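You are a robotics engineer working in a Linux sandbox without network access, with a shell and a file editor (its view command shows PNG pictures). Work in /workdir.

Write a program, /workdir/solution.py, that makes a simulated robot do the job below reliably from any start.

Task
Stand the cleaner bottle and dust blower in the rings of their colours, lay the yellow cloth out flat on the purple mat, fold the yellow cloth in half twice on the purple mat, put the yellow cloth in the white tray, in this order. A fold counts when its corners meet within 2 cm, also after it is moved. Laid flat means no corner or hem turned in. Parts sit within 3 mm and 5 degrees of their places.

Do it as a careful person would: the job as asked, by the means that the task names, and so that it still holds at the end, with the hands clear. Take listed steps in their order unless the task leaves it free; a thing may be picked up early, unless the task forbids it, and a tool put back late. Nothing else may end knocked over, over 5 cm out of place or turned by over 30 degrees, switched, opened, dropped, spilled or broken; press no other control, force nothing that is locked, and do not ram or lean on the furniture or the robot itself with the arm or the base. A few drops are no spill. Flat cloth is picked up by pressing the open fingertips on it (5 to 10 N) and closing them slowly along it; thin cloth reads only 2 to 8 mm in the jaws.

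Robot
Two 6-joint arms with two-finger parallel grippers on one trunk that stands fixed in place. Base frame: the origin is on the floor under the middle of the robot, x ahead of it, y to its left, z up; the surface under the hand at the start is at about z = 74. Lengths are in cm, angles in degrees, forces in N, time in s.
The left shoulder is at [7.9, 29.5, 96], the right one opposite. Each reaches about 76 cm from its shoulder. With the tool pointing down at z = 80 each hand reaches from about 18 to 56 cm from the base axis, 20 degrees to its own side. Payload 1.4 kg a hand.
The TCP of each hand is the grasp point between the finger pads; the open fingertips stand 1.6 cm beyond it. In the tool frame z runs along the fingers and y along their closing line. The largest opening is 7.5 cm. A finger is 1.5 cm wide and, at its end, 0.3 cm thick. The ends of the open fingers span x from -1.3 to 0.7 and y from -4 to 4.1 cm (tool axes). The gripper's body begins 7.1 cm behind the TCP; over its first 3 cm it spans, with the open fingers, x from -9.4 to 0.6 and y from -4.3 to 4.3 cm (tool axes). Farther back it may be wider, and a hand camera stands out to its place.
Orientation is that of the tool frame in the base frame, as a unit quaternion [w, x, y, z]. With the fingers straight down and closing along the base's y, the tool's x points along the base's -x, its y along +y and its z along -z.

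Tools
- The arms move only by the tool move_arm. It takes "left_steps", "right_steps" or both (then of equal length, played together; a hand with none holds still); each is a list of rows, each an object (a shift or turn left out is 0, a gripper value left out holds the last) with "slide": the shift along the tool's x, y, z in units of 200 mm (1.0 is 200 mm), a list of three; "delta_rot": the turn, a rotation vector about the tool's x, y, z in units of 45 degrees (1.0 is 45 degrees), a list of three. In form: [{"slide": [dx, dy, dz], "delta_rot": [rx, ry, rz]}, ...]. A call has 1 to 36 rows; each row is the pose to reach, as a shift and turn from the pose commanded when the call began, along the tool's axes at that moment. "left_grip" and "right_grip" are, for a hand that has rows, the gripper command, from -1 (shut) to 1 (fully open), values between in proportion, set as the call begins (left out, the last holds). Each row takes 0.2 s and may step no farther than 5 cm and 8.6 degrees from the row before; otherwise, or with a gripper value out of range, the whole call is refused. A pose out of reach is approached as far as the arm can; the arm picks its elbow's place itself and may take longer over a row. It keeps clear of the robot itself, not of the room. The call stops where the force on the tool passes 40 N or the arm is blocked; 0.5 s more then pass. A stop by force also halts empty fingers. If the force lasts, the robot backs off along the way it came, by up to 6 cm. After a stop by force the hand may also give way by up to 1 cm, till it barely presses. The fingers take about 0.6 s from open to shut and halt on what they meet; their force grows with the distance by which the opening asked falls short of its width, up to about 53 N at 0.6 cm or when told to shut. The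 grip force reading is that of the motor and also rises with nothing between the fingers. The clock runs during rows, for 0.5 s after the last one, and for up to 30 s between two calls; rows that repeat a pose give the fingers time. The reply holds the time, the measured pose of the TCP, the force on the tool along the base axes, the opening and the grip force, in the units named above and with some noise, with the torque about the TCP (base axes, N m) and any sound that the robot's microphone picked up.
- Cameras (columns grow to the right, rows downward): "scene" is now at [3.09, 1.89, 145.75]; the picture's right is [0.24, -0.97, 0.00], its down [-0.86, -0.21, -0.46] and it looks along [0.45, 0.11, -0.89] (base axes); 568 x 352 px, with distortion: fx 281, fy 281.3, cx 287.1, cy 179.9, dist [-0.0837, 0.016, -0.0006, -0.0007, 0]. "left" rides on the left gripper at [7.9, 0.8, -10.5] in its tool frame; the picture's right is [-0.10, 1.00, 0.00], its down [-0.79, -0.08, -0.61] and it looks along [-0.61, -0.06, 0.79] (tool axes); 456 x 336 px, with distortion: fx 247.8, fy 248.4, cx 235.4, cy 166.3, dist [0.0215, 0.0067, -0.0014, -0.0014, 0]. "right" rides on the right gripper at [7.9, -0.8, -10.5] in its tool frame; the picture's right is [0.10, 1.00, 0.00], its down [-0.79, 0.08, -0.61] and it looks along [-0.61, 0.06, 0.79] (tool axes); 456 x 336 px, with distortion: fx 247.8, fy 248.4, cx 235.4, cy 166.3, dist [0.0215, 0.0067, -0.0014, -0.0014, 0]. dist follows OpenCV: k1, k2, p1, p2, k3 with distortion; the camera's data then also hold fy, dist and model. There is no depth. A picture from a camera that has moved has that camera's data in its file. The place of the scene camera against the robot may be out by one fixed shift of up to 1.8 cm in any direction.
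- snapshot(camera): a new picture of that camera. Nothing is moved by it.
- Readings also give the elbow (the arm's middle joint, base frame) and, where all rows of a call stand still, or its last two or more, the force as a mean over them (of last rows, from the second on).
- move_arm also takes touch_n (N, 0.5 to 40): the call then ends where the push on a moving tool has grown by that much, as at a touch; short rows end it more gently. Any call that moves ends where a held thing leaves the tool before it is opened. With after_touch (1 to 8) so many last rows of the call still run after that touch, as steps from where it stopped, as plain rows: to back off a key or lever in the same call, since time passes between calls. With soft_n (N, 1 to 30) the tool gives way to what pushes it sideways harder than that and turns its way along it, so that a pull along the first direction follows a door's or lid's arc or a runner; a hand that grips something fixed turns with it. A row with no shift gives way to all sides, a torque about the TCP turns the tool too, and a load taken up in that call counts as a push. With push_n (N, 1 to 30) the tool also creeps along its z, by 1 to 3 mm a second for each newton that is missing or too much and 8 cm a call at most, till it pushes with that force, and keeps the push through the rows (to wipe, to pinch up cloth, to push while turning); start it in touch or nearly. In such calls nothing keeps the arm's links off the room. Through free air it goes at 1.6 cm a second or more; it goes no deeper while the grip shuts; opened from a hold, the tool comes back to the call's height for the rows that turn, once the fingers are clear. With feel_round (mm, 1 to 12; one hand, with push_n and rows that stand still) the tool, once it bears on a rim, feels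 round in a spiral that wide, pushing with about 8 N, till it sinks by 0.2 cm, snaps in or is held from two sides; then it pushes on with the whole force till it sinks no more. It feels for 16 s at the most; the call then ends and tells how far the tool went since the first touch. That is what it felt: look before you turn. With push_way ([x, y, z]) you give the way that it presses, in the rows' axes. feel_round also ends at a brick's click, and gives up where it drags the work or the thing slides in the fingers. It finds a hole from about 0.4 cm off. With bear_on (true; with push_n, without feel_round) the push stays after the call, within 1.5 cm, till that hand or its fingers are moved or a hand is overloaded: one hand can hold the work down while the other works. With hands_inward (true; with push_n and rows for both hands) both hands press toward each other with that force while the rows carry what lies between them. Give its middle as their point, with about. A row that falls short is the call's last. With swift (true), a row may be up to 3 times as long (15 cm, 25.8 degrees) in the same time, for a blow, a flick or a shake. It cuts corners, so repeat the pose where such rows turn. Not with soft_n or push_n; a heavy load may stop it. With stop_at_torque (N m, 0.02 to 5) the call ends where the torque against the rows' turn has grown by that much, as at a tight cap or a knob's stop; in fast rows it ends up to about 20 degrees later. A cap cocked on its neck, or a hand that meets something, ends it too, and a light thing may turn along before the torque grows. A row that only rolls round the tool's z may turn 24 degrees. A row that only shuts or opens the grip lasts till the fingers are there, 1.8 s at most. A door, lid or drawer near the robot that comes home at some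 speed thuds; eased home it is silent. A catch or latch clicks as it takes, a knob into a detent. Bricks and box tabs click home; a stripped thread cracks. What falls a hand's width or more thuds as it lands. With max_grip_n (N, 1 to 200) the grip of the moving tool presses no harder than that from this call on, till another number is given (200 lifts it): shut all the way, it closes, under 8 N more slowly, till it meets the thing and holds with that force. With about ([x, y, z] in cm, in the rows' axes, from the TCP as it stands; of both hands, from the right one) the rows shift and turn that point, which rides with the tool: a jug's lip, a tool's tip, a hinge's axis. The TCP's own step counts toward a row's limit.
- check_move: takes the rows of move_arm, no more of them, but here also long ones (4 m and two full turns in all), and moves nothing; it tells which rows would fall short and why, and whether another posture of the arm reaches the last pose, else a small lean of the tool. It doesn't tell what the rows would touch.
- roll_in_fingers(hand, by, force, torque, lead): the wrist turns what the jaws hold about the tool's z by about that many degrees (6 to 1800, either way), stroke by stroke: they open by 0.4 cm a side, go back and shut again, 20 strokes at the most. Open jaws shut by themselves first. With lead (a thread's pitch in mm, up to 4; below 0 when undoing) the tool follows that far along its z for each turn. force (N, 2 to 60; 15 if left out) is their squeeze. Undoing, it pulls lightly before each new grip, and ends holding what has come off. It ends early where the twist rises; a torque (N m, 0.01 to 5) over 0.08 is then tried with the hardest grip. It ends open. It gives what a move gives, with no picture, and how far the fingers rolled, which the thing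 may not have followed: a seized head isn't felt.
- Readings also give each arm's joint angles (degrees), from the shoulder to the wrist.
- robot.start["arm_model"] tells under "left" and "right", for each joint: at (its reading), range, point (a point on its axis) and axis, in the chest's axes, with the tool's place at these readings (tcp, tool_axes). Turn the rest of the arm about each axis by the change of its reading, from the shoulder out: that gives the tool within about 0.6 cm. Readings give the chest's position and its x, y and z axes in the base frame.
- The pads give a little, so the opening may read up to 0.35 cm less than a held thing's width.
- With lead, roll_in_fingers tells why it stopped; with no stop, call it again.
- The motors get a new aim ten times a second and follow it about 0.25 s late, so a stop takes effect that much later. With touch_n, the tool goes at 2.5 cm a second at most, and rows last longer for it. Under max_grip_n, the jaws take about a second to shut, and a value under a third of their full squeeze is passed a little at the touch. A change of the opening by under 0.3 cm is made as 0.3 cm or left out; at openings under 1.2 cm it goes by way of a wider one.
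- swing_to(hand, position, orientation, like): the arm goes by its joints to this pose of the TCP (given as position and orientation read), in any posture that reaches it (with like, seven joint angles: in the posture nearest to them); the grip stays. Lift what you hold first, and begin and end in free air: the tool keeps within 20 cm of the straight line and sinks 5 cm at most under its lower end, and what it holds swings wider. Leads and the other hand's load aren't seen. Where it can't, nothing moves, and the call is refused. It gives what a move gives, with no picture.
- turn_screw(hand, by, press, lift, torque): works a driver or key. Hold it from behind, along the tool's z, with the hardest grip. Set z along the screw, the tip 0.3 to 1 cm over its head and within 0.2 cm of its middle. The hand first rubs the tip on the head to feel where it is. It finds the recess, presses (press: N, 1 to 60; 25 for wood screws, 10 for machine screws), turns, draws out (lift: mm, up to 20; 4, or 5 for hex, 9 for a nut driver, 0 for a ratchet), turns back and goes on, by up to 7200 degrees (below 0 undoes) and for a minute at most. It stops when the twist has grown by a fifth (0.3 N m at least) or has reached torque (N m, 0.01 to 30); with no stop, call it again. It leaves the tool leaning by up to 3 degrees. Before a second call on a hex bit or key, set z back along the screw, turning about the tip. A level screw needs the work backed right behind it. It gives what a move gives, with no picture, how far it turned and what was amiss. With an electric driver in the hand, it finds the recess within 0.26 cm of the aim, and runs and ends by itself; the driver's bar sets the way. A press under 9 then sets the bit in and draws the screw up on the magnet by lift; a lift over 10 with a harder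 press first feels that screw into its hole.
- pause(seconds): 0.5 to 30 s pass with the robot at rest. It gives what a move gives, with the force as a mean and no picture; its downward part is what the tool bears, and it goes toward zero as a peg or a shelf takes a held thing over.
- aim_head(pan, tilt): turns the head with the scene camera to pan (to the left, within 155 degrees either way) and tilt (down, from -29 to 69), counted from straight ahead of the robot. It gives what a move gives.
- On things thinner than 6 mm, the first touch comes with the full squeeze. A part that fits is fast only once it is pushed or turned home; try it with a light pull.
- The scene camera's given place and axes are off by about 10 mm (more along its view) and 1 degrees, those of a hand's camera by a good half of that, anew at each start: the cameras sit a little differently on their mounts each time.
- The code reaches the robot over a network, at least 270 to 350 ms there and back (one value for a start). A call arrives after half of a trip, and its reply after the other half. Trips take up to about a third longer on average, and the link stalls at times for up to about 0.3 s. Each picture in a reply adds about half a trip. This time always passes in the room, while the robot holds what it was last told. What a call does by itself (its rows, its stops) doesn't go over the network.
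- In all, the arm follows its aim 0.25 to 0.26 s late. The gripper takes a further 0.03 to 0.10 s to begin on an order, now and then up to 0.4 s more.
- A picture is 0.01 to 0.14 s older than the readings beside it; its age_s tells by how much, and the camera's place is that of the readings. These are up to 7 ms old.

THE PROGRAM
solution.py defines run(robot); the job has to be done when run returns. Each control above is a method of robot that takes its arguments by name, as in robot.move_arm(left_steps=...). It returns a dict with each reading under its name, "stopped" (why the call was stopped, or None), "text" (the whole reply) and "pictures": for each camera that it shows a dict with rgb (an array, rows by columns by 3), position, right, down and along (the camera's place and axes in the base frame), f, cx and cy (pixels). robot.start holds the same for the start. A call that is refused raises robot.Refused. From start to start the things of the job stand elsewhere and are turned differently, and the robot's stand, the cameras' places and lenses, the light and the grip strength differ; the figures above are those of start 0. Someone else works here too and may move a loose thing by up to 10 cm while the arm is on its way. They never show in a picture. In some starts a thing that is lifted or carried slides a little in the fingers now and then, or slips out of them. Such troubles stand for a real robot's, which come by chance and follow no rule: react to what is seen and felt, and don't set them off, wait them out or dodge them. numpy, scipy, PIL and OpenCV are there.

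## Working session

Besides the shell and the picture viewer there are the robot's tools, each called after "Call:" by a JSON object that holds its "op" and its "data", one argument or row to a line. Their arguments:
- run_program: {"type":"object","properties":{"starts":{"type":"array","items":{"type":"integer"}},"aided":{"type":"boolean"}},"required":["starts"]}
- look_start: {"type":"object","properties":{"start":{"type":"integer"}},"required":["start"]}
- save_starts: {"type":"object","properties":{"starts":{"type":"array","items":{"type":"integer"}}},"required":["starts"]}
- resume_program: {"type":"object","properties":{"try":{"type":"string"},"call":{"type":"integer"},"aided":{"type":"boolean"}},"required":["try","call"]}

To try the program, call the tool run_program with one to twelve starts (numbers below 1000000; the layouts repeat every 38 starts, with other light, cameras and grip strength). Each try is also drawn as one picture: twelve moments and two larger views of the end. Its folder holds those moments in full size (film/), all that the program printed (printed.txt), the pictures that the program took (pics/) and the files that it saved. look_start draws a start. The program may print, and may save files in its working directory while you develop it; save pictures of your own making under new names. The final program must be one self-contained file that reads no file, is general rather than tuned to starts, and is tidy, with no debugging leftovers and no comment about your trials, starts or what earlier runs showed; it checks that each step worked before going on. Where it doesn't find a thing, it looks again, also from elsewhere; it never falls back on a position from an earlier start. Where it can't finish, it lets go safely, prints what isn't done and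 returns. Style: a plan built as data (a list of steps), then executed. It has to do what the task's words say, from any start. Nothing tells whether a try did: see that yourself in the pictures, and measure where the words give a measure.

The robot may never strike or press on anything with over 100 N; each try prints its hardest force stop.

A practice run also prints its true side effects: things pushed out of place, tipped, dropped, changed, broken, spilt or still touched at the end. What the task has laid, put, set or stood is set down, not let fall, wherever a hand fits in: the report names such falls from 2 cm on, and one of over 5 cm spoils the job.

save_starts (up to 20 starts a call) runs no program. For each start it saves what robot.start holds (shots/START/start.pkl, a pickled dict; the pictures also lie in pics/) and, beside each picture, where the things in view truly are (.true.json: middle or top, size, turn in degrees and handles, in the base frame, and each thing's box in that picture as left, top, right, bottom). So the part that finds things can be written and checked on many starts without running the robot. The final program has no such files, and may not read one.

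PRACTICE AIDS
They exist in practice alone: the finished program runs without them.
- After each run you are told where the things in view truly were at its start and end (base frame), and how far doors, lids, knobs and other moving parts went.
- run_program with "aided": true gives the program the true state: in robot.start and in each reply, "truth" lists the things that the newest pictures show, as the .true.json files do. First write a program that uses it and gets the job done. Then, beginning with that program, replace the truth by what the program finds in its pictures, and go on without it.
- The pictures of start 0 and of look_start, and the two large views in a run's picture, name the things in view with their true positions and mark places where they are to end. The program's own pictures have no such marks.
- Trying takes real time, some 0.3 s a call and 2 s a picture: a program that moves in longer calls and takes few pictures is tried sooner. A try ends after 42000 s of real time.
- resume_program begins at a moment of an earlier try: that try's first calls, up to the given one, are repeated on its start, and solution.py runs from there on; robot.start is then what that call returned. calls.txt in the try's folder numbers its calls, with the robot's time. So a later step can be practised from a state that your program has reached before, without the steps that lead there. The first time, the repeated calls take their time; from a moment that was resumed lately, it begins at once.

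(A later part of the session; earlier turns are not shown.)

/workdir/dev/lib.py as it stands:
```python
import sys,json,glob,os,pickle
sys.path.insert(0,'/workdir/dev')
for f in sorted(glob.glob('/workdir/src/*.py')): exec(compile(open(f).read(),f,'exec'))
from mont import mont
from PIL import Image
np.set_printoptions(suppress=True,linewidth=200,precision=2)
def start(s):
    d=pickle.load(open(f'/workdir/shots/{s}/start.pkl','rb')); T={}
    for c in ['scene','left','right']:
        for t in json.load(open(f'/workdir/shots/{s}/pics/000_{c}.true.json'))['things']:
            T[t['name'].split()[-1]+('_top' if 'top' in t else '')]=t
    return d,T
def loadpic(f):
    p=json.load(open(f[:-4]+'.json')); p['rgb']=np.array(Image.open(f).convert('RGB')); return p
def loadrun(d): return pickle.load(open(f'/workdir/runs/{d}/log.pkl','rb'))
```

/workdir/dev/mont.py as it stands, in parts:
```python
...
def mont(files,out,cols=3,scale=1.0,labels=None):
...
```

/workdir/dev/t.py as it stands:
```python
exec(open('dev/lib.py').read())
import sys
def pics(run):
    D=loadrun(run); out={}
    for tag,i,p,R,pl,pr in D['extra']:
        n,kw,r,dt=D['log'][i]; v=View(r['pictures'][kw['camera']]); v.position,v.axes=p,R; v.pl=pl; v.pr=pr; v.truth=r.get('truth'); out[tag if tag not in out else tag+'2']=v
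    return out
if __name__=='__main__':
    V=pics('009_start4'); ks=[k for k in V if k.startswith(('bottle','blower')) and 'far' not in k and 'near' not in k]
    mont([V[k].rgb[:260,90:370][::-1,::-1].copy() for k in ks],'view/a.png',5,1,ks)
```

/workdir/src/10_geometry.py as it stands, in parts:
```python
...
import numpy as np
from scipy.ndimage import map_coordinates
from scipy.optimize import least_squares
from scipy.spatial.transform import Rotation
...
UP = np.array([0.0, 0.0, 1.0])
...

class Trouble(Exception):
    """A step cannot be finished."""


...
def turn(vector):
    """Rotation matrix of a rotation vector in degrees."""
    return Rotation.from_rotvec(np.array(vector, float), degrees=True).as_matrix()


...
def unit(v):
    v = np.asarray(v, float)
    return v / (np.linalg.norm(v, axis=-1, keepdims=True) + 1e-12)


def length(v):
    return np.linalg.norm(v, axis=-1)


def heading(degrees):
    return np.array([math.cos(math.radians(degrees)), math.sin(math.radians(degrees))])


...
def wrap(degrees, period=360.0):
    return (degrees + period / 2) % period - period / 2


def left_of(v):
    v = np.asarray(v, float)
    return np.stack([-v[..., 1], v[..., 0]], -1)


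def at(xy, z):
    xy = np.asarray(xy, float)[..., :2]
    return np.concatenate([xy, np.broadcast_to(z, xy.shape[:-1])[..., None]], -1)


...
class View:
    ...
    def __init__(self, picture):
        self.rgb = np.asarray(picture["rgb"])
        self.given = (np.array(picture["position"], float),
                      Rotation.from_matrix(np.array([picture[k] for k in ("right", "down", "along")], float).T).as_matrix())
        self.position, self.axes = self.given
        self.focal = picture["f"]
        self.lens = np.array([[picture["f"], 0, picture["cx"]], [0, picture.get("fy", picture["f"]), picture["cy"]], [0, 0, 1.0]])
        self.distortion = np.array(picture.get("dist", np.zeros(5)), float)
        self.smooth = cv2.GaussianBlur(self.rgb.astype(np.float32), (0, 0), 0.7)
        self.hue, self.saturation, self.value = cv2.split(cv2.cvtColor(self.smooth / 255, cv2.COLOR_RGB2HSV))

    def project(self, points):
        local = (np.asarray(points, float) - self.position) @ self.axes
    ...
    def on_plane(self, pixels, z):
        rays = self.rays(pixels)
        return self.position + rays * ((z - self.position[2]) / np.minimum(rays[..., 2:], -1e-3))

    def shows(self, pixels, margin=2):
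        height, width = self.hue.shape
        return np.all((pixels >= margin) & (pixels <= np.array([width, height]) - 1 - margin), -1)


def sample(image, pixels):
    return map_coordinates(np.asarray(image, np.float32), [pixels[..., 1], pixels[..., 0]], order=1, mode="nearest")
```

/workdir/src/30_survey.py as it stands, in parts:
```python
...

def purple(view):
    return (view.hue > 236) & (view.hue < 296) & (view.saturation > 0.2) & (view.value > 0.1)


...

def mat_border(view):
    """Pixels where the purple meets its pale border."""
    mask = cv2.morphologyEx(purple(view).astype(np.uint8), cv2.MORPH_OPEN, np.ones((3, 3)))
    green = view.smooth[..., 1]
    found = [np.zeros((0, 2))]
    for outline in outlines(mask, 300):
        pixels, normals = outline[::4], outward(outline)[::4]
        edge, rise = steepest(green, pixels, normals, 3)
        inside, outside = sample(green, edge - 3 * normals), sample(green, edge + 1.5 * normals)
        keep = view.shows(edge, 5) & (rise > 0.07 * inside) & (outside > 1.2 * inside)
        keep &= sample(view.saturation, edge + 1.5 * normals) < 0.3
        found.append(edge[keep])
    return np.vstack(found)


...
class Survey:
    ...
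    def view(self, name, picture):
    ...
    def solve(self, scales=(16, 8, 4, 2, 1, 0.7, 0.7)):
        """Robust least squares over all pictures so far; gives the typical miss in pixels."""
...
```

View /workdir/view/a.png

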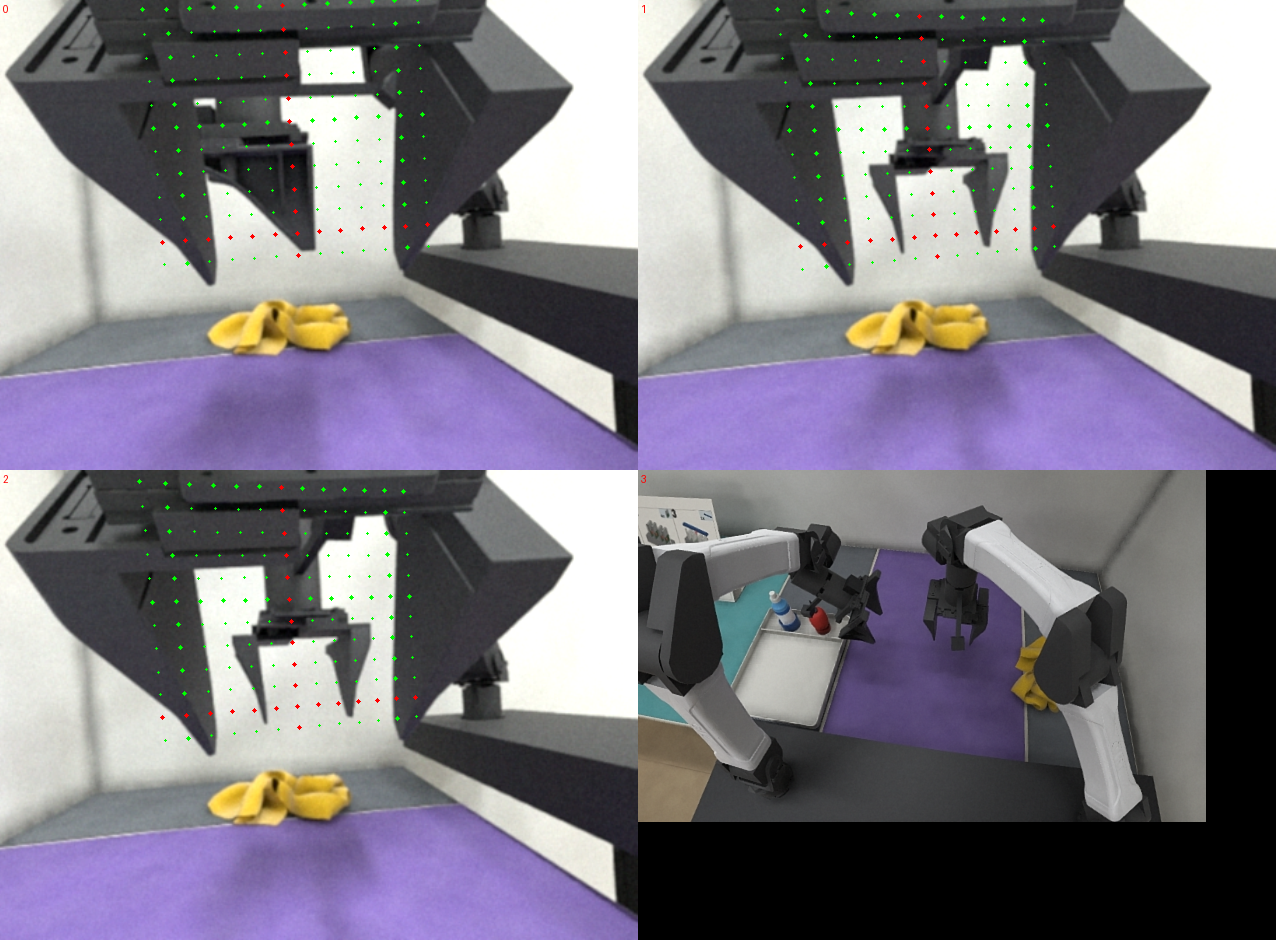

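```bash
cd /workdir && cat > dev/t2.py <<'EOF'
exec(open('dev/t.py').read().split("if __name__")[0])
ims=[]
for run in ('009_start4','009_start3'):
  V=pics(run)
  for k in ('bottle','blower'):
    v=V[k+' side']; c=V[k+' at'].pl[0].copy()
    # refine centre from truth error: use TCP at grasp as the axis
    d=unit((c-v.position)[:2]); s=at(left_of(d),0); S=50
    hs=np.arange(15.5,-1.5,-1/S); rs=np.arange(3.4,-3.4,-1/S)
    P=at(c,74.0)+hs[:,None,None]*UP+rs[None,:,None]*s; u=v.project(P).astype(np.float32)
    im=cv2.remap(np.clip(v.rgb*1.4,0,255).astype(np.uint8),u[...,0],u[...,1],cv2.INTER_CUBIC)
    for h in range(15):
        y=int((15.5-h)*S); im[y,::4]=(0,255,0); cv2.putText(im,str(h),(0,y),0,.4,(255,255,0))
    for r in range(-3,4): im[::4,int((3.4-r)*S)]=(0,255,0)
    ims.append(im); print(k,v.position-at(c,74))
mont(ims,'view/a.png',4)
EOF
python dev/t2.py
```

```text
bottle [-21.94   4.18   9.83]
blower [-19.29  11.58   7.59]
bottle [-18.86  12.49  10.36]
blower [-19.57  10.71   8.27]
```

View /workdir/view/a.png

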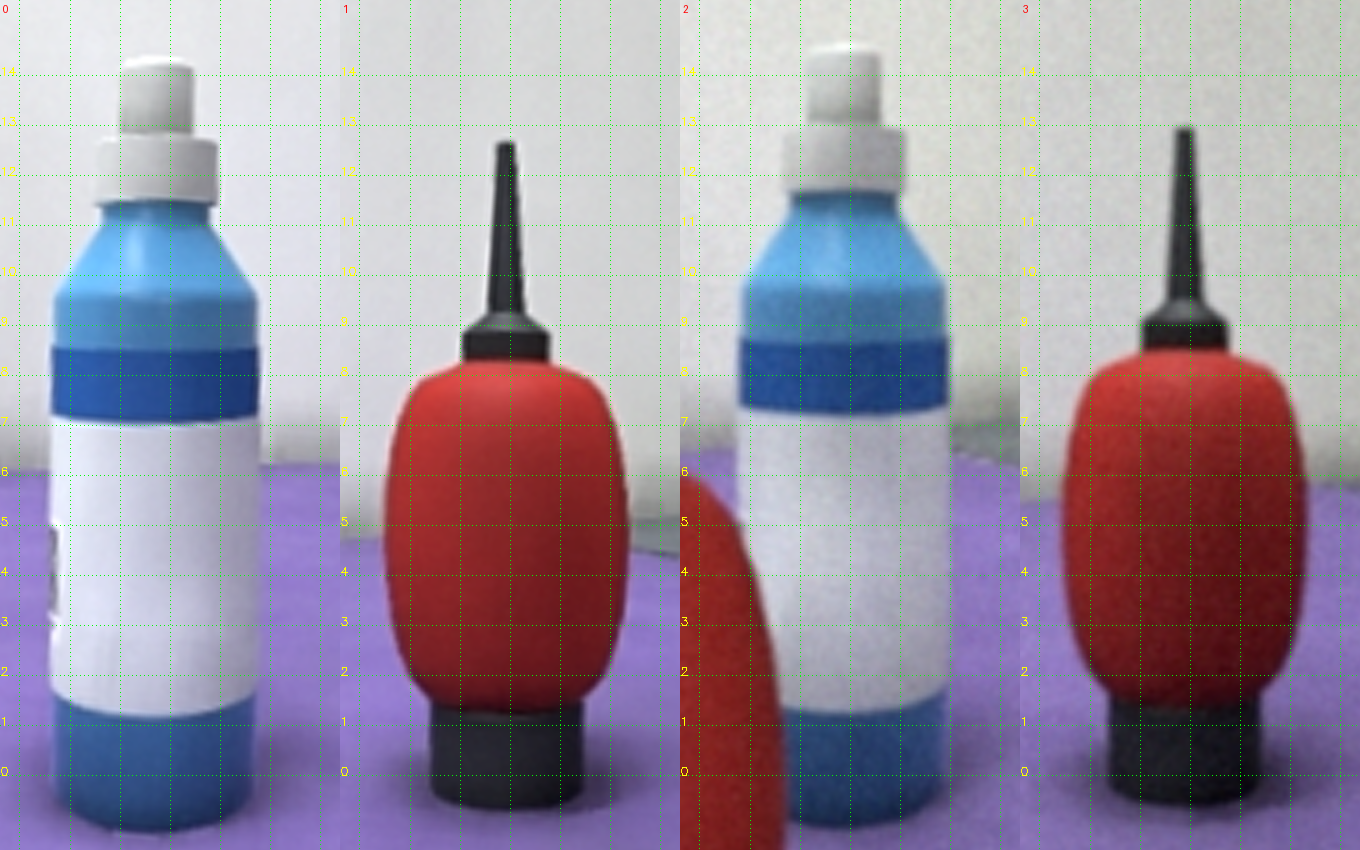

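```bash
cd /workdir && python - <<'EOF'
p='src/10_geometry.py'; s=open(p).read()
old=s[s.index("def sample(image"):]
new='''    def colour(self, name):
        """Which pixels have a named colour."""
        if name not in self.colours:
            hue, width, saturation, value = COLOURS[name]
            self.colours[name] = ((np.abs(wrap(self.hue - hue)) <= width) & (self.saturation >= saturation[0]) &
                                  (self.saturation <= saturation[1]) & (self.value >= value[0]) & (self.value <= value[1]))
        return self.colours[name]


def sample(image, pixels):
    """Values of an image between its pixels; zero outside of it."""
    spots = np.asarray(pixels, np.float32)
    rows = spots.reshape(-1, spots.shape[-2] if spots.ndim > 1 else 1, 2)
    if not rows.size:
        return np.zeros(spots.shape[:-1] + image.shape[2:])
    return cv2.remap(np.asarray(image, np.float32), rows, None, cv2.INTER_LINEAR).reshape(spots.shape[:-1] + image.shape[2:])


def outlines(mask, least=100):
    found = cv2.findContours(mask.astype(np.uint8), cv2.RETR_EXTERNAL, cv2.CHAIN_APPROX_NONE)[0]
    return sorted((c[:, 0].astype(float) for c in found if cv2.contourArea(c) >= least), key=len, reverse=True)


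def outward(outline, span=3):
    """Unit normals of a closed outline."""
    normals = unit(left_of(np.roll(outline, -span, 0) - np.roll(outline, span, 0)))
    return -normals * np.sign(cv2.contourArea(outline.astype(np.float32), True))


def steepest(image, pixels, normals, reach):
    """Where a grey image rises most along each normal, or a coloured one changes most, and by how much a pixel."""
    steps = np.arange(-reach - 0.5, reach + 0.51, 0.25)
    values = sample(image, pixels[:, None] + steps[:, None] * normals[:, None])
    rise = values[:, 4:] - values[:, :-4]
    if rise.ndim == 3:
        rise = length(rise)
    peak = rise.max(1)
    near = np.abs(np.arange(rise.shape[1]) - rise.argmax(1)[:, None]) < 8
    weight = np.clip(rise - 0.7 * peak[:, None], 0, None) * near
    return pixels + normals * (weight @ steps[2:-2] / (weight.sum(1) + 1e-9))[:, None], peak


def grid(reach, step):
    """Points of a square grid round the origin."""
    ticks = np.arange(-reach, reach + step / 2, step)
    return np.stack(np.meshgrid(ticks, ticks, indexing="ij"), -1).reshape(-1, 2)
'''
s=s.replace("\n\n"+old,"\n"+new)
s=s.replace("cv2.COLOR_RGB2HSV))\n","cv2.COLOR_RGB2HSV))\n        self.colours = {}\n")
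s=s.replace("from scipy.ndimage import map_coordinates\n","")
s=s.replace('''

class Trouble''','''
# Hue and its leeway, range of saturation, range of brightness.
COLOURS = {"purple": (266, 30, (0.2, 1), (0.1, 1)), "yellow": (46, 16, (0.45, 1), (0.06, 1)),
           "red": (2, 20, (0.4, 1), (0.08, 1)), "blue": (214, 21, (0.33, 1), (0.1, 1)),
           "pale": (0, 180, (0, 0.27), (0.25, 1)), "black": (0, 180, (0, 1), (0, 0.27))}


class Trouble''')
open(p,'w').write(s)
p='src/30_survey.py'; s=open(p).read()
s=s[:s.index("def purple(view)")]+s[s.index("def mat_border"):]
s=s.replace("purple(view)",'view.colour("purple")')
open(p,'w').write(s)
EOF
cat > src/40_things.py <<'EOF'


# ---------------------------------------------------------------- the bottle, the blower and the tray

class Shape:
    """A solid of revolution. Its pose is the middle of its foot and a frame whose z is its axis."""

    def __init__(self, name, colour, parts, circles, hole=0.0):
        self.name, self.colour, self.circles, self.hole = name, colour, circles, hole
        self.colours = [colour for colour, _ in parts]
        self.profile = np.concatenate([line for _, line in parts]).astype(float)
        self.height, self.radius = self.profile.max(0)
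        rows = []
        for index, (_, line) in enumerate(parts):
            for a, b in zip(np.array(line[:-1], float), np.array(line[1:], float)):
                count = math.ceil(length(b - a) / 0.45)
                rows += [(*(a + (b - a) * (k + 0.5) / count), *unit(b - a), index) for k in range(count)]
        self.levels, self.radii, self.rises, self.spreads, self.parts = np.array(rows).T
        self.middle = np.average(self.levels, weights=self.radii * (np.array(self.colours)[self.parts.astype(int)] == colour))

    def hides(self, pose, points, eye, margin=-0.06):
        """Whether the shape stands between the eye and each point."""
        way = points[:, None] + unit(eye - points)[:, None] * np.arange(0.15, 14, 0.3)[:, None]
        local = (way - pose[0]) @ pose[1]
        level, radius = local[..., 2], length(local[..., :2])
        inside = (level > -margin) & (level < self.height + margin) & (radius > self.hole - margin - 0.1)
        return (inside & (radius < np.interp(level, *self.profile.T) + margin)).any(1)

    def side(self, eye, angles):
        """Points on the side, in the shape's frame, at given angles from the direction of the eye."""
        angles = angles + math.atan2(eye[1], eye[0])
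        out = at(np.stack([np.cos(angles), np.sin(angles)], -1), 0)
        return out * self.radii[:, None, None] + UP * self.levels[:, None, None], out

    def likeness(self, view, pose, shifts):
        """How well the picture shows the shape's colours at a pose, for each shift of it."""
        eye = (view.position - pose[0]) @ pose[1]
        points, out = self.side(eye, np.radians(np.tile(np.arange(-165, 180, 30.0), (len(self.levels), 1))))
        normals = out * self.rises[:, None, None] - UP * self.spreads[:, None, None]
        front = np.sum(normals * unit(eye - points), -1) > 0.2
        parts, points = np.tile(self.parts[:, None], 12)[front], pose[0] + points[front] @ pose[1].T
        seen = ~self.hides(pose, points, view.position)
        score = np.ones(len(shifts))
        for index, colour in enumerate(self.colours):
            spots = points[seen & (parts == index)]
            if len(spots) > 2:
                share = sample(view.colour(colour), view.project(spots + shifts[:, None])).mean(1)
                doubt = 0.05 if colour == self.colour and len(spots) > 25 else 0.5
                score *= doubt + (1 - doubt) * share
        return score

    def search(self, view, pose, reach, step):
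        """The best score and pose within reach of a pose."""
        shifts = at(grid(reach, step), 0)
        score = self.likeness(view, pose, shifts)
        return score.max(), (pose[0] + shifts[score >= 0.97 * score.max()].mean(0), pose[1])

    def edges(self, eye, squeezed):
        """Points and tangents of the outline and the sharp circles, in the shape's frame."""
        cosine = (self.radii + self.spreads * (eye[2] - self.levels) / np.maximum(self.rises, 1e-3)) / length(eye[:2])
        points, out = self.side(eye, np.arccos(np.clip(cosine, -1, 1))[:, None] * [-1, 1])
        tangents = out * self.spreads[:, None, None] + UP * self.rises[:, None, None]
        keep = (np.abs(cosine) < 0.98) & (np.abs(self.levels - squeezed[0]) > squeezed[1])
        ring = at([heading(a) for a in range(0, 360, 10)], 0)
        return (np.vstack([points[keep].reshape(-1, 3)] + [ring * radius + UP * level for level, radius in self.circles]),
                np.vstack([tangents[keep].reshape(-1, 3)] + [np.cross(UP, ring)] * len(self.circles)))

    def fit(self, view, pose, spread, axes=np.eye(3), squeezed=(0, -1), cover=None):
        """Shifts and turns a pose, within a spread along given axes, till its edges lie on the picture's.

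        Gives the share of the edges that were found, and the pose."""
        pivot = pose[0] + pose[1][:, 2] * self.height / 2

        def moved(x):
            change = turn(axes @ x[3:])
            return pivot + axes @ x[:3] + change @ (pose[0] - pivot), change @ pose[1]

        def pixels_of(points, x):
            base, frame = moved(x)
            return view.project(base + points @ frame.T)

        x = np.zeros(6)
        for reach, scale in ((8, 5), (6, 3), (4, 2), (3, 1.2), (2, 0.8), (2, 0.6)):
            base, frame = moved(x)
            points, tangents = self.edges((view.position - base) @ frame, squeezed)
            spots = base + points @ frame.T
            keep = view.shows(view.project(spots), 4) & ~self.hides((base, frame), spots, view.position)
            if cover:
                keep &= ~cover[0].hides(cover[1], spots, view.position, 0.3)
            if keep.sum() < 12:
                return 0.0, pose
            points, pixels = points[keep], pixels_of(points[keep], x)
            normals = unit(left_of(pixels_of(points + 0.01 * tangents[keep], x) - pixels))
            found, rise = steepest(view.smooth, pixels, normals, reach)
            miss = np.sum((found - pixels) * normals, 1)
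            change = np.array([np.sum((pixels_of(points, x + 1e-3 * e) - pixels) * normals, 1) for e in np.eye(6)]) * 1e3
            weight = np.clip(rise / 15, 0, 1) ** 2 / (1 + (miss / scale) ** 2) ** 2 / (1 + scale) ** 2
            firmness = np.array(spread, float) ** -2
            x += np.linalg.solve(change * weight @ change.T + np.diag(firmness), change @ (weight * miss) - firmness * x)
        return np.mean((np.abs(miss) < 1.2) & (rise > 4)), moved(x)

    def find(self, view, table, allowed):
        """Searches a whole picture for the shape, standing or lying; gives the best score and pose."""
        lying = [turn([0, 0, yaw]) @ turn([0, 90, 0]) for yaw in range(0, 360, 15)]
        _, _, stats, middles = cv2.connectedComponentsWithStats(view.colour(self.colour).astype(np.uint8))
        best = 0.0, None
        for area, pixel in zip(stats[1:, 4], middles[1:]):
            for frame in [np.eye(3)] + lying:
                middle = view.on_plane(pixel, table + (self.middle if frame[2, 2] > 0.5 else self.radius))
                size = area * (length(middle - view.position) / view.focal) ** 2
                if 6 < size < 90 and allowed(middle):
                    score, pose = self.search(view, (middle - frame[:, 2] * self.middle, frame), 2.4, 0.8)
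                    best = max(best, (score * (1 if frame[2, 2] > 0.5 else 0.85), pose), key=lambda entry: entry[0])
        return self.search(view, best[1], 1.5, 0.25) if best[1] else best


def ring_shape(colour, height, inner, outer):
    parts = [(colour, [(0, outer), (height, outer), (height, inner)])]
    ring = Shape(colour + " ring", colour, parts, [(0, outer), (height, outer), (height, inner), (0, inner)], inner)
    ring.profile = ring.profile[:2]
    return ring


BOTTLE = Shape("cleaner bottle", "blue",
               [("blue", [(0, 1.85), (0.15, 2), (2, 2)]), ("pale", [(2, 2.05), (7.3, 2.05)]),
                ("blue", [(7.3, 2.05), (8.7, 2.05), (9.7, 2), (11.3, 1.05), (11.6, 1.05)]),
                ("pale", [(11.6, 1.2), (12.8, 1.2), (12.81, 0.73), (14.4, 0.73)])],
               [(0.05, 1.95), (2, 2.05), (7.3, 2.05), (8.7, 2.05)])
BLOWER = Shape("dust blower", "red",
               [("black", [(0, 1.5), (1.7, 1.5)]),
                ("red", [(1.7, 1.55), (2, 1.9), (2.5, 2.14), (3, 2.27), (4, 2.4), (5, 2.44), (6, 2.4), (7, 2.25),
                         (7.5, 2.1), (8, 1.75), (8.35, 0.9)]),
                ("black", [(8.35, 0.87), (9, 0.87), (9.4, 0.38), (12.8, 0.18)])],
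               [(0, 1.5), (8.35, 0.87)])
RINGS = {BOTTLE: ring_shape("blue", 3.16, 2.2, 2.67), BLOWER: ring_shape("red", 1.44, 1.7, 2.16)}
GRIP_LEVEL = {BOTTLE: 8.4, BLOWER: 5.8}

TRAY = np.array([33.0, 25.6])                   # outer depth and width
TRAY_FLOOR, TRAY_RIM = 0.4, 2.8                 # over the table
RING_SPOTS = {BOTTLE: (12.4, 5.0), BLOWER: (12.4, -5.0)}
CLOTH_SPOT = (-3.8, 0.0)                        # the middle of the large compartment


def find_tray(view, table, near, yaw):
    """Middle and turn of the tray: the rectangle that is pale within its rim and darker outside."""
    along = np.linspace(-0.45, 0.45, 12)
    sides = [(np.c_[along, np.full(12, s / 2)], (0, s)) for s in (1, -1)] + [(np.c_[np.full(12, s / 2), along], (s, 0)) for s in (1, -1)]
    rim = np.vstack([line * TRAY for line, _ in sides])
    out = np.repeat([normal for _, normal in sides], 12, 0)
    pale = view.smooth.min(2)
    best = 0.0, np.asarray(near, float), yaw
    for reach, step, turns, band in ((18, 1.5, np.arange(-30, 31, 6), 1.6), (1.5, 0.5, np.arange(-4, 5), 0.8), (0.5, 0.25, (-0.5, 0, 0.5), 0.5)):
        middles, tried = best[1] + grid(reach, step), []
        for angle in best[2] + np.array(turns):
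            frame = turn([0, 0, angle])[:2, :2]
            inside, outside = (sample(pale, view.project(at(middles[:, None] + (rim + side * band * out) @ frame.T, table + TRAY_RIM)))
                               for side in (-1, 1))
            score = np.clip((inside - outside) / (inside + outside + 20), -0.1, 0.2).mean(1)
            for thing, spot in RING_SPOTS.items():
                top = at(middles + frame @ spot, table + RINGS[thing].height)[:, None] + at(grid(2, 1), 0)
                score += 0.1 * sample(view.colour(thing.colour), view.project(top)).mean(1)
            tried.append((score.max(), middles[score.argmax()], angle))
        best = max(tried, key=lambda entry: entry[0])
    return best
EOF
cat > dev/t2.py <<'EOF'
exec(open('dev/t.py').read().split("if __name__")[0])
import time
for s in (7,16,3,4):
    V=pics(f'009_start{s}'); T=start(s)[1]; print('==',s)
    v=V['scene']; t0=time.time()
    print('tray',find_tray(v,74,np.array(T['tray']['centre'][:2])+[5,-7],8),T['tray']['centre'],find_tray(V['grip'],74,np.array(T['tray']['centre'][:2])+[5,-7],8),'%.2f'%(time.time()-t0))
    for k,sh in (('bottle',BOTTLE),('blower',BLOWER)):
        if s==7 and k=='blower': continue
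        for tag in ('scene',k+' far',k+' side',k+' near',k+' at'):
            v=V[tag]; t0=time.time(); sc,p=sh.find(v,74,lambda m:m[1]<60)
            if p is None: print(tag,None); continue
            q,p2=sh.fit(v,p,[1,1,.2,.5,.5,.5])
            print(' ',tag,'%.2f'%sc,p[0],p[1][2,2],'fit %.2f'%q,p2[0],T[k]['centre'],'%.2f'%(time.time()-t0))
        v=V[k+' shut']; hold=((p2[0]-v.pl[0])@v.pl[1],v.pl[1].T@p2[1]); hold[0][1]=0
        ringt=np.array(T['tray']['centre'])[:2]+RING_SPOTS[sh]
        for tag in (' shut',' up',' over 3.5',' over 2',' over 0.8',' in'):
            v=V[k+tag]; tp,tR=v.pl
            q,p=sh.fit(v,(tp+tR@hold[0],tR@hold[1]),[.5,.15,.5,1.5,4,1.5],tR,(GRIP_LEVEL[sh],0 if k=='bottle' else 3.4) if 0 else ((8,1.5) if k=='bottle' else (5,3.4)))
            o='  %s %.2f inhand %s tilt %s'%(tag,q,(p[0]-tp)@tR,p[1][:2,2]*57.3)
            if 'over' in tag or 'in' in tag:
                sc,r=RINGS[sh].search(v,(at(ringt+[.5,-.5],74.4),np.eye(3)),2,.25); q2,r2=RINGS[sh].fit(v,r,[1,1,.3,.3,.3,.3],cover=(sh,p))
                tr=[t for t in v.truth if k in t['name']][0]
                o+=' ring %.2f %s %.2f %s  rel mid %s true %s'%(sc,r[0][:2],q2,r2[0],p[0]+p[1][:,2]*sh.height/2-r2[0],np.array(tr['centre'])-at(ringt,74.4))
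            print(o)
EOF
python dev/t2.py
```

```text
== 7
tray (np.float32(0.23330617), array([34.85, 42.15]), np.float64(0.0)) [35.6, 41.9, 75.8] (np.float32(0.19407296), array([34.85, 42.15]), np.float64(0.5)) 0.17
  scene 0.41 [49.04 16.15 74.  ] 1.0 fit 0.73 [49.26 16.11 74.01] [50.0, 16.2, 81.2] 0.10
  bottle far 0.86 [49.46 16.34 74.  ] 1.0 fit 0.90 [49.37 16.29 74.03] [50.0, 16.2, 81.2] 0.05
bottle side None
  bottle near 0.41 [65.6   9.33 76.05] 2.220446049250313e-16 fit 0.22 [65.44  8.96 76.05] [50.0, 16.2, 81.2] 0.05
  bottle at 0.44 [64.38 13.62 76.05] 2.220446049250313e-16 fit 0.27 [64.46 13.92 76.07] [50.0, 16.2, 81.2] 0.05
   shut 0.11 inhand [-11.03   0.01  12.27] tilt [-57.3   -0.02]
   up 0.09 inhand [-11.     0.02  12.32] tilt [-57.3   -0.16]
   over 3.5 0.09 inhand [-10.94   0.02  12.43] tilt [-44.07 -36.62] ring 0.31 [50.5  47.77] 0.28 [50.12 47.8  74.33]  rel mid [ 5.7  -0.08  8.62] true [-0.1 -0.6 13.9]
   over 2 0.11 inhand [-10.94  -0.    12.36] tilt [-44.13 -36.54] ring 0.41 [50.25 46.4 ] 0.14 [50.1  46.55 74.4 ]  rel mid [5.56 1.11 7.02] true [-0.2 -0.6 12.5]
   over 0.8 0.10 inhand [-10.95   0.03  12.28] tilt [-44.09 -36.59] ring 0.60 [48.62 47.77] 0.25 [48.76 47.73 74.39]  rel mid [ 6.85 -0.15  5.83] true [-0.2 -0.6 11.2]
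   in 0.12 inhand [-10.84   0.    12.38] tilt [-43.89 -36.84] ring 0.68 [47.25 47.15] 0.41 [47.2  47.25 74.36]  rel mid [8.61 0.7  1.95] true [ 0.1 -0.3  7.2]
== 16
tray (np.float32(0.26384822), array([35.1 , 42.15]), np.float64(0.5)) [35.6, 41.9, 75.8] (np.float32(0.2239554), array([34.85, 42.15]), np.float64(1.5)) 0.17
  scene 0.38 [39.62 -1.86 74.  ] 1.0 fit 0.73 [39.7  -1.88 74.01] [39.9, -1.8, 81.2] 0.10
  bottle far 0.83 [39.8  -1.74 74.  ] 1.0 fit 0.87 [39.81 -1.76 74.09] [39.9, -1.8, 81.2] 0.06
  bottle side 0.27 [33.51  3.91 76.05] 2.220446049250313e-16 fit 0.18 [33.41  4.24 75.99] [39.9, -1.8, 81.2] 0.05
  bottle near 0.44 [ 47.44 -14.48  76.05] 2.220446049250313e-16 fit 0.21 [ 48.23 -15.05  76.18] [39.9, -1.8, 81.2] 0.05
  bottle at 0.43 [ 50.96 -13.5   76.05] 2.220446049250313e-16 fit 0.12 [ 51.13 -13.87  76.07] [39.9, -1.8, 81.2] 0.05
   shut 0.33 inhand [-12.19   0.2   12.79] tilt [-41.02  40.01]
   up 0.35 inhand [-12.23   0.17  12.73] tilt [-41.    40.03]
   over 3.5 0.38 inhand [-12.23   0.02  13.03] tilt [-53.96 -19.12] ring 0.25 [50.38 48.4 ] 0.17 [50.27 48.29 74.42]  rel mid [6.05 2.11 8.81] true [-0.5 -0.7 13.8]
   over 2 0.33 inhand [-12.26   0.01  12.94] tilt [-53.97 -19.17] ring 0.48 [48.75 47.46] 0.25 [48.58 47.45 74.41]  rel mid [7.49 2.87 7.4 ] true [-0.7 -0.8 12.4]
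   over 0.8 0.32 inhand [-12.22   0.04  12.92] tilt [-53.97 -19.19] ring 0.60 [48.75 47.65] 0.26 [48.56 47.53 74.43]  rel mid [7.55 2.77 6.1 ] true [-0.6 -0.7 11.2]
   in 0.31 inhand [-12.26   0.04  12.85] tilt [-53.97 -19.24] ring 0.62 [48.94 47.71] 0.20 [48.88 47.65 74.46]  rel mid [7.8  2.94 5.46] true [-0.1 -0.5 10.4]
  scene 0.63 [49.6  15.99 74.  ] 1.0 fit 1.00 [49.58 16.04 74.  ] [50.0, 15.9, 80.4] 0.09
  blower far 0.75 [49.94 16.13 74.  ] 1.0 fit 1.00 [49.85 16.12 74.03] [50.0, 15.9, 80.4] 0.05
  blower side 0.80 [50.71 15.79 74.  ] 1.0 fit 0.94 [49.82 16.1  73.89] [50.0, 15.9, 80.4] 0.02
  blower near 0.84 [49.77 16.23 74.  ] 1.0 fit 0.97 [49.74 16.16 74.01] [50.0, 15.9, 80.4] 0.05
  blower at 0.89 [49.86 16.27 74.  ] 1.0 fit 0.93 [49.7  16.23 74.  ] [50.0, 15.9, 80.4] 0.05
   shut 0.54 inhand [2.81 0.02 5.75] tilt [ 0.53 -0.92]
   up 0.49 inhand [2.69 0.03 5.72] tilt [ 0.59 -0.93]
   over 3.5 0.46 inhand [2.71 0.   5.72] tilt [ 0.76 -0.53] ring 0.75 [48.   37.15] 0.93 [47.86 37.13 74.35]  rel mid [ 0.17 -0.58 11.48] true [ 0.3 -0.6 11.3]
   over 2 0.46 inhand [ 2.76 -0.04  5.67] tilt [ 0.68 -0.33] ring 0.75 [48.   37.15] 0.90 [47.86 37.19 74.32]  rel mid [ 0.12 -0.58 10.15] true [ 0.4 -0.6 10. ]
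   over 0.8 0.44 inhand [ 2.75 -0.05  5.72] tilt [ 0.39 -0.15] ring 0.88 [47.88 37.15] 0.91 [47.85 37.11 74.35]  rel mid [-0.09 -0.54  9.05] true [ 0.1 -0.6  8.9]
   in 0.40 inhand [3.17 0.03 5.47] tilt [ 3.07 -0.01] ring 1.00 [50.32 36.86] 0.00 [50.32 36.86 74.4 ]  rel mid [-2.73 -0.13  6.56] true [ 0.2 -0.5  6.5]
== 3
tray (np.float32(0.26901534), array([35.6, 41.9]), np.float64(-0.5)) [35.6, 41.9, 75.8] (np.float32(0.2301014), array([35.6, 41.9]), np.float64(1.5)) 0.16
  scene 0.54 [47.89  4.06 74.  ] 1.0 fit 0.79 [48.06  4.19 74.  ] [47.9, 4.4, 81.2] 0.12
  bottle far 0.85 [48.2   4.28 74.  ] 1.0 fit 0.92 [48.06  4.22 74.05] [47.9, 4.4, 81.2] 0.06
bottle side None
  bottle near 0.40 [62.06 -6.84 76.05] 2.220446049250313e-16 fit 0.28 [61.5  -7.47 76.04] [47.9, 4.4, 81.2] 0.06
  bottle at 0.83 [47.94  4.26 74.  ] 1.0 fit 0.80 [47.86  4.2  74.15] [47.9, 4.4, 81.2] 0.06
   shut 0.83 inhand [ 3.72 -0.04  7.71] tilt [0.18 0.03]
   up 0.89 inhand [ 3.78 -0.03  7.71] tilt [ 1.18 -0.67]
   over 3.5 0.86 inhand [ 3.68 -0.07  7.74] tilt [1.21 0.3 ] ring 0.32 [50.5  48.15] 0.23 [50.4  47.94 74.41]  rel mid [-2.27 -1.23 13.91] true [ 0.  -0.2 13.9]
   over 2 0.86 inhand [ 3.76 -0.07  7.77] tilt [1.74 0.51] ring 0.41 [50.38 47.52] 0.68 [50.28 47.56 74.36]  rel mid [-2.2  -0.88 12.4 ] true [-0.1 -0.2 12.4]
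   over 0.8 0.85 inhand [ 3.7  -0.04  7.73] tilt [1.67 0.49] ring 0.63 [49.38 47.52] 0.44 [49.5  47.67 74.41]  rel mid [-1.54 -1.02 11.25] true [-0.2 -0.2 11.3]
   in 0.70 inhand [ 3.43 -0.06  7.85] tilt [-0.23 -0.16] ring 0.70 [48.38 46.9 ] 0.60 [48.2  46.87 74.3 ]  rel mid [ 0.07 -0.15  7.32] true [ 0.1 -0.1  7.2]
  scene 0.71 [39.83 13.01 74.  ] 1.0 fit 0.96 [39.89 13.03 74.01] [39.9, 13.2, 80.4] 0.09
  blower far 0.68 [40.   12.98 74.  ] 1.0 fit 1.00 [39.97 12.95 74.01] [39.9, 13.2, 80.4] 0.05
  blower side 0.91 [42.42 11.76 74.  ] 1.0 fit 0.88 [40.14 12.99 74.12] [39.9, 13.2, 80.4] 0.02
  blower near 0.84 [40.05 12.88 74.  ] 1.0 fit 0.98 [39.91 12.95 74.04] [39.9, 13.2, 80.4] 0.06
  blower at 0.88 [40.03 13.06 74.  ] 1.0 fit 0.96 [39.81 13.1  74.09] [39.9, 13.2, 80.4] 0.05
   shut 0.57 inhand [ 2.93 -0.09  5.77] tilt [ 1.67 -0.57]
   up 0.55 inhand [ 2.91 -0.03  5.76] tilt [ 1.42 -0.67]
   over 3.5 0.52 inhand [ 2.8  -0.07  5.85] tilt [0.53 0.57] ring 0.58 [48.12 36.9 ] 0.95 [48.06 36.96 74.28]  rel mid [ 0.32 -0.43 11.44] true [ 0.3 -0.4 11.4]
   over 2 0.52 inhand [2.87 0.08 5.82] tilt [ 1.53 -0.22] ring 0.74 [48.12 36.9 ] 0.93 [48.04 36.95 74.28]  rel mid [ 0.3  -0.35  9.86] true [ 0.3 -0.4  9.8]
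   over 0.8 0.54 inhand [ 2.9  -0.04  5.78] tilt [1.39 0.44] ring 0.86 [48.  36.9] 0.93 [48.03 36.94 74.33]  rel mid [ 0.34 -0.41  8.79] true [ 0.3 -0.4  8.7]
   in 0.58 inhand [ 2.86 -0.12  5.75] tilt [1.43 0.75] ring 0.87 [48.12 36.9 ] 0.89 [48.02 36.93 74.38]  rel mid [ 0.26 -0.42  7.83] true [ 0.3 -0.4  7.8]
== 4
tray (np.float32(0.2630495), array([39.35, 46.65]), np.float64(-1.5)) [40.6, 46.9, 75.8] (np.float32(0.14304247), array([38.35, 46.65]), np.float64(2.5)) 0.16
  scene 0.62 [47.68 23.83 74.  ] 1.0 fit 0.73 [47.79 23.91 74.01] [49.1, 24.4, 81.2] 0.10
  bottle far 0.85 [47.74 23.92 74.  ] 1.0 fit 0.87 [47.72 23.88 74.02] [49.1, 24.4, 81.2] 0.06
  bottle side 0.27 [38.71 25.29 76.05] 2.220446049250313e-16 fit 0.16 [38.58 25.36 76.04] [49.1, 24.4, 81.2] 0.05
  bottle near 0.40 [65.58 19.94 76.05] 2.220446049250313e-16 fit 0.08 [65.5  19.84 76.04] [49.1, 24.4, 81.2] 0.06
  bottle at 0.43 [63.39 18.16 76.05] 2.220446049250313e-16 fit 0.24 [63.54 17.99 76.07] [49.1, 24.4, 81.2] 0.06
   shut 0.21 inhand [-12.19  -0.05  13.27] tilt [-49.49  28.81]
   up 0.23 inhand [-12.27  -0.01  13.16] tilt [-49.38  28.99]
   over 3.5 0.16 inhand [-12.27  -0.02  13.04] tilt [-57.23  -2.65] ring 0.56 [55.5  52.52] 0.28 [55.17 52.36 74.31]  rel mid [5.02 5.16 8.69] true [ 0.5  0.  13.9]
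   over 2 0.12 inhand [-12.22  -0.05  13.11] tilt [-57.21  -2.7 ] ring 0.53 [55.38 51.9 ] 0.16 [55.28 52.17 74.42]  rel mid [4.68 5.23 7.06] true [ 0.3 -0.1 12.5]
   over 0.8 0.17 inhand [-12.29  -0.02  12.96] tilt [-57.2   -3.41] ring 0.60 [52.06 51.46] 0.36 [51.99 51.52 74.48]  rel mid [7.86 5.85 5.68] true [ 0.3 -0.1 11.3]
   in 0.19 inhand [-12.25  -0.02  13.07] tilt [-57.2  -2.8] ring 0.75 [51.75 51.15] 0.31 [51.85 51.24 74.4 ]  rel mid [7.95 6.19 1.82] true [ 0.3 -0.1  7.2]
  scene 0.57 [48.48  6.54 74.  ] 1.0 fit 0.96 [48.38  6.52 74.  ] [50.1, 7.2, 80.4] 0.06
  blower far 0.64 [48.63  6.55 74.  ] 1.0 fit 1.00 [48.66  6.62 74.  ] [50.1, 7.2, 80.4] 0.06
  blower side 0.84 [50.23  5.59 74.  ] 1.0 fit 0.89 [48.72  6.49 73.9 ] [50.1, 7.2, 80.4] 0.02
  blower near 0.80 [48.7   6.39 74.  ] 1.0 fit 0.99 [48.52  6.48 73.94] [50.1, 7.2, 80.4] 0.06
  blower at 0.86 [48.61  6.52 74.  ] 1.0 fit 0.95 [48.53  6.53 73.98] [50.1, 7.2, 80.4] 0.06
   shut 0.60 inhand [ 2.39 -0.06  5.67] tilt [ 0.39 -0.31]
   up 0.62 inhand [ 2.3  -0.06  5.65] tilt [ 0.64 -0.17]
   over 3.5 0.64 inhand [ 2.42 -0.04  5.69] tilt [ 1.22 -0.12] ring 0.76 [51.5  41.15] 0.96 [51.65 41.25 74.15]  rel mid [ 0.75 -0.13 11.61] true [ 0.6  0.  11.6]
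   over 2 0.68 inhand [ 2.51 -0.07  5.66] tilt [2.   0.22] ring 0.68 [51.5  41.15] 0.92 [51.63 41.25 74.18]  rel mid [ 0.48 -0.2  10.09] true [ 0.4 -0.1 10.1]
   over 0.8 0.68 inhand [ 2.47 -0.01  5.69] tilt [ 1.9  -0.07] ring 0.77 [51.5  41.15] 0.90 [51.58 41.21 74.21]  rel mid [ 0.51 -0.16  8.92] true [ 0.4 -0.1  9. ]
   in 0.56 inhand [ 2.74 -0.02  5.54] tilt [3.4  0.46] ring 0.91 [55.5 41.9] 0.00 [55.5 41.9 74.4]  rel mid [-3.34 -0.85  7.69] true [0.6 0.  7.9]
```

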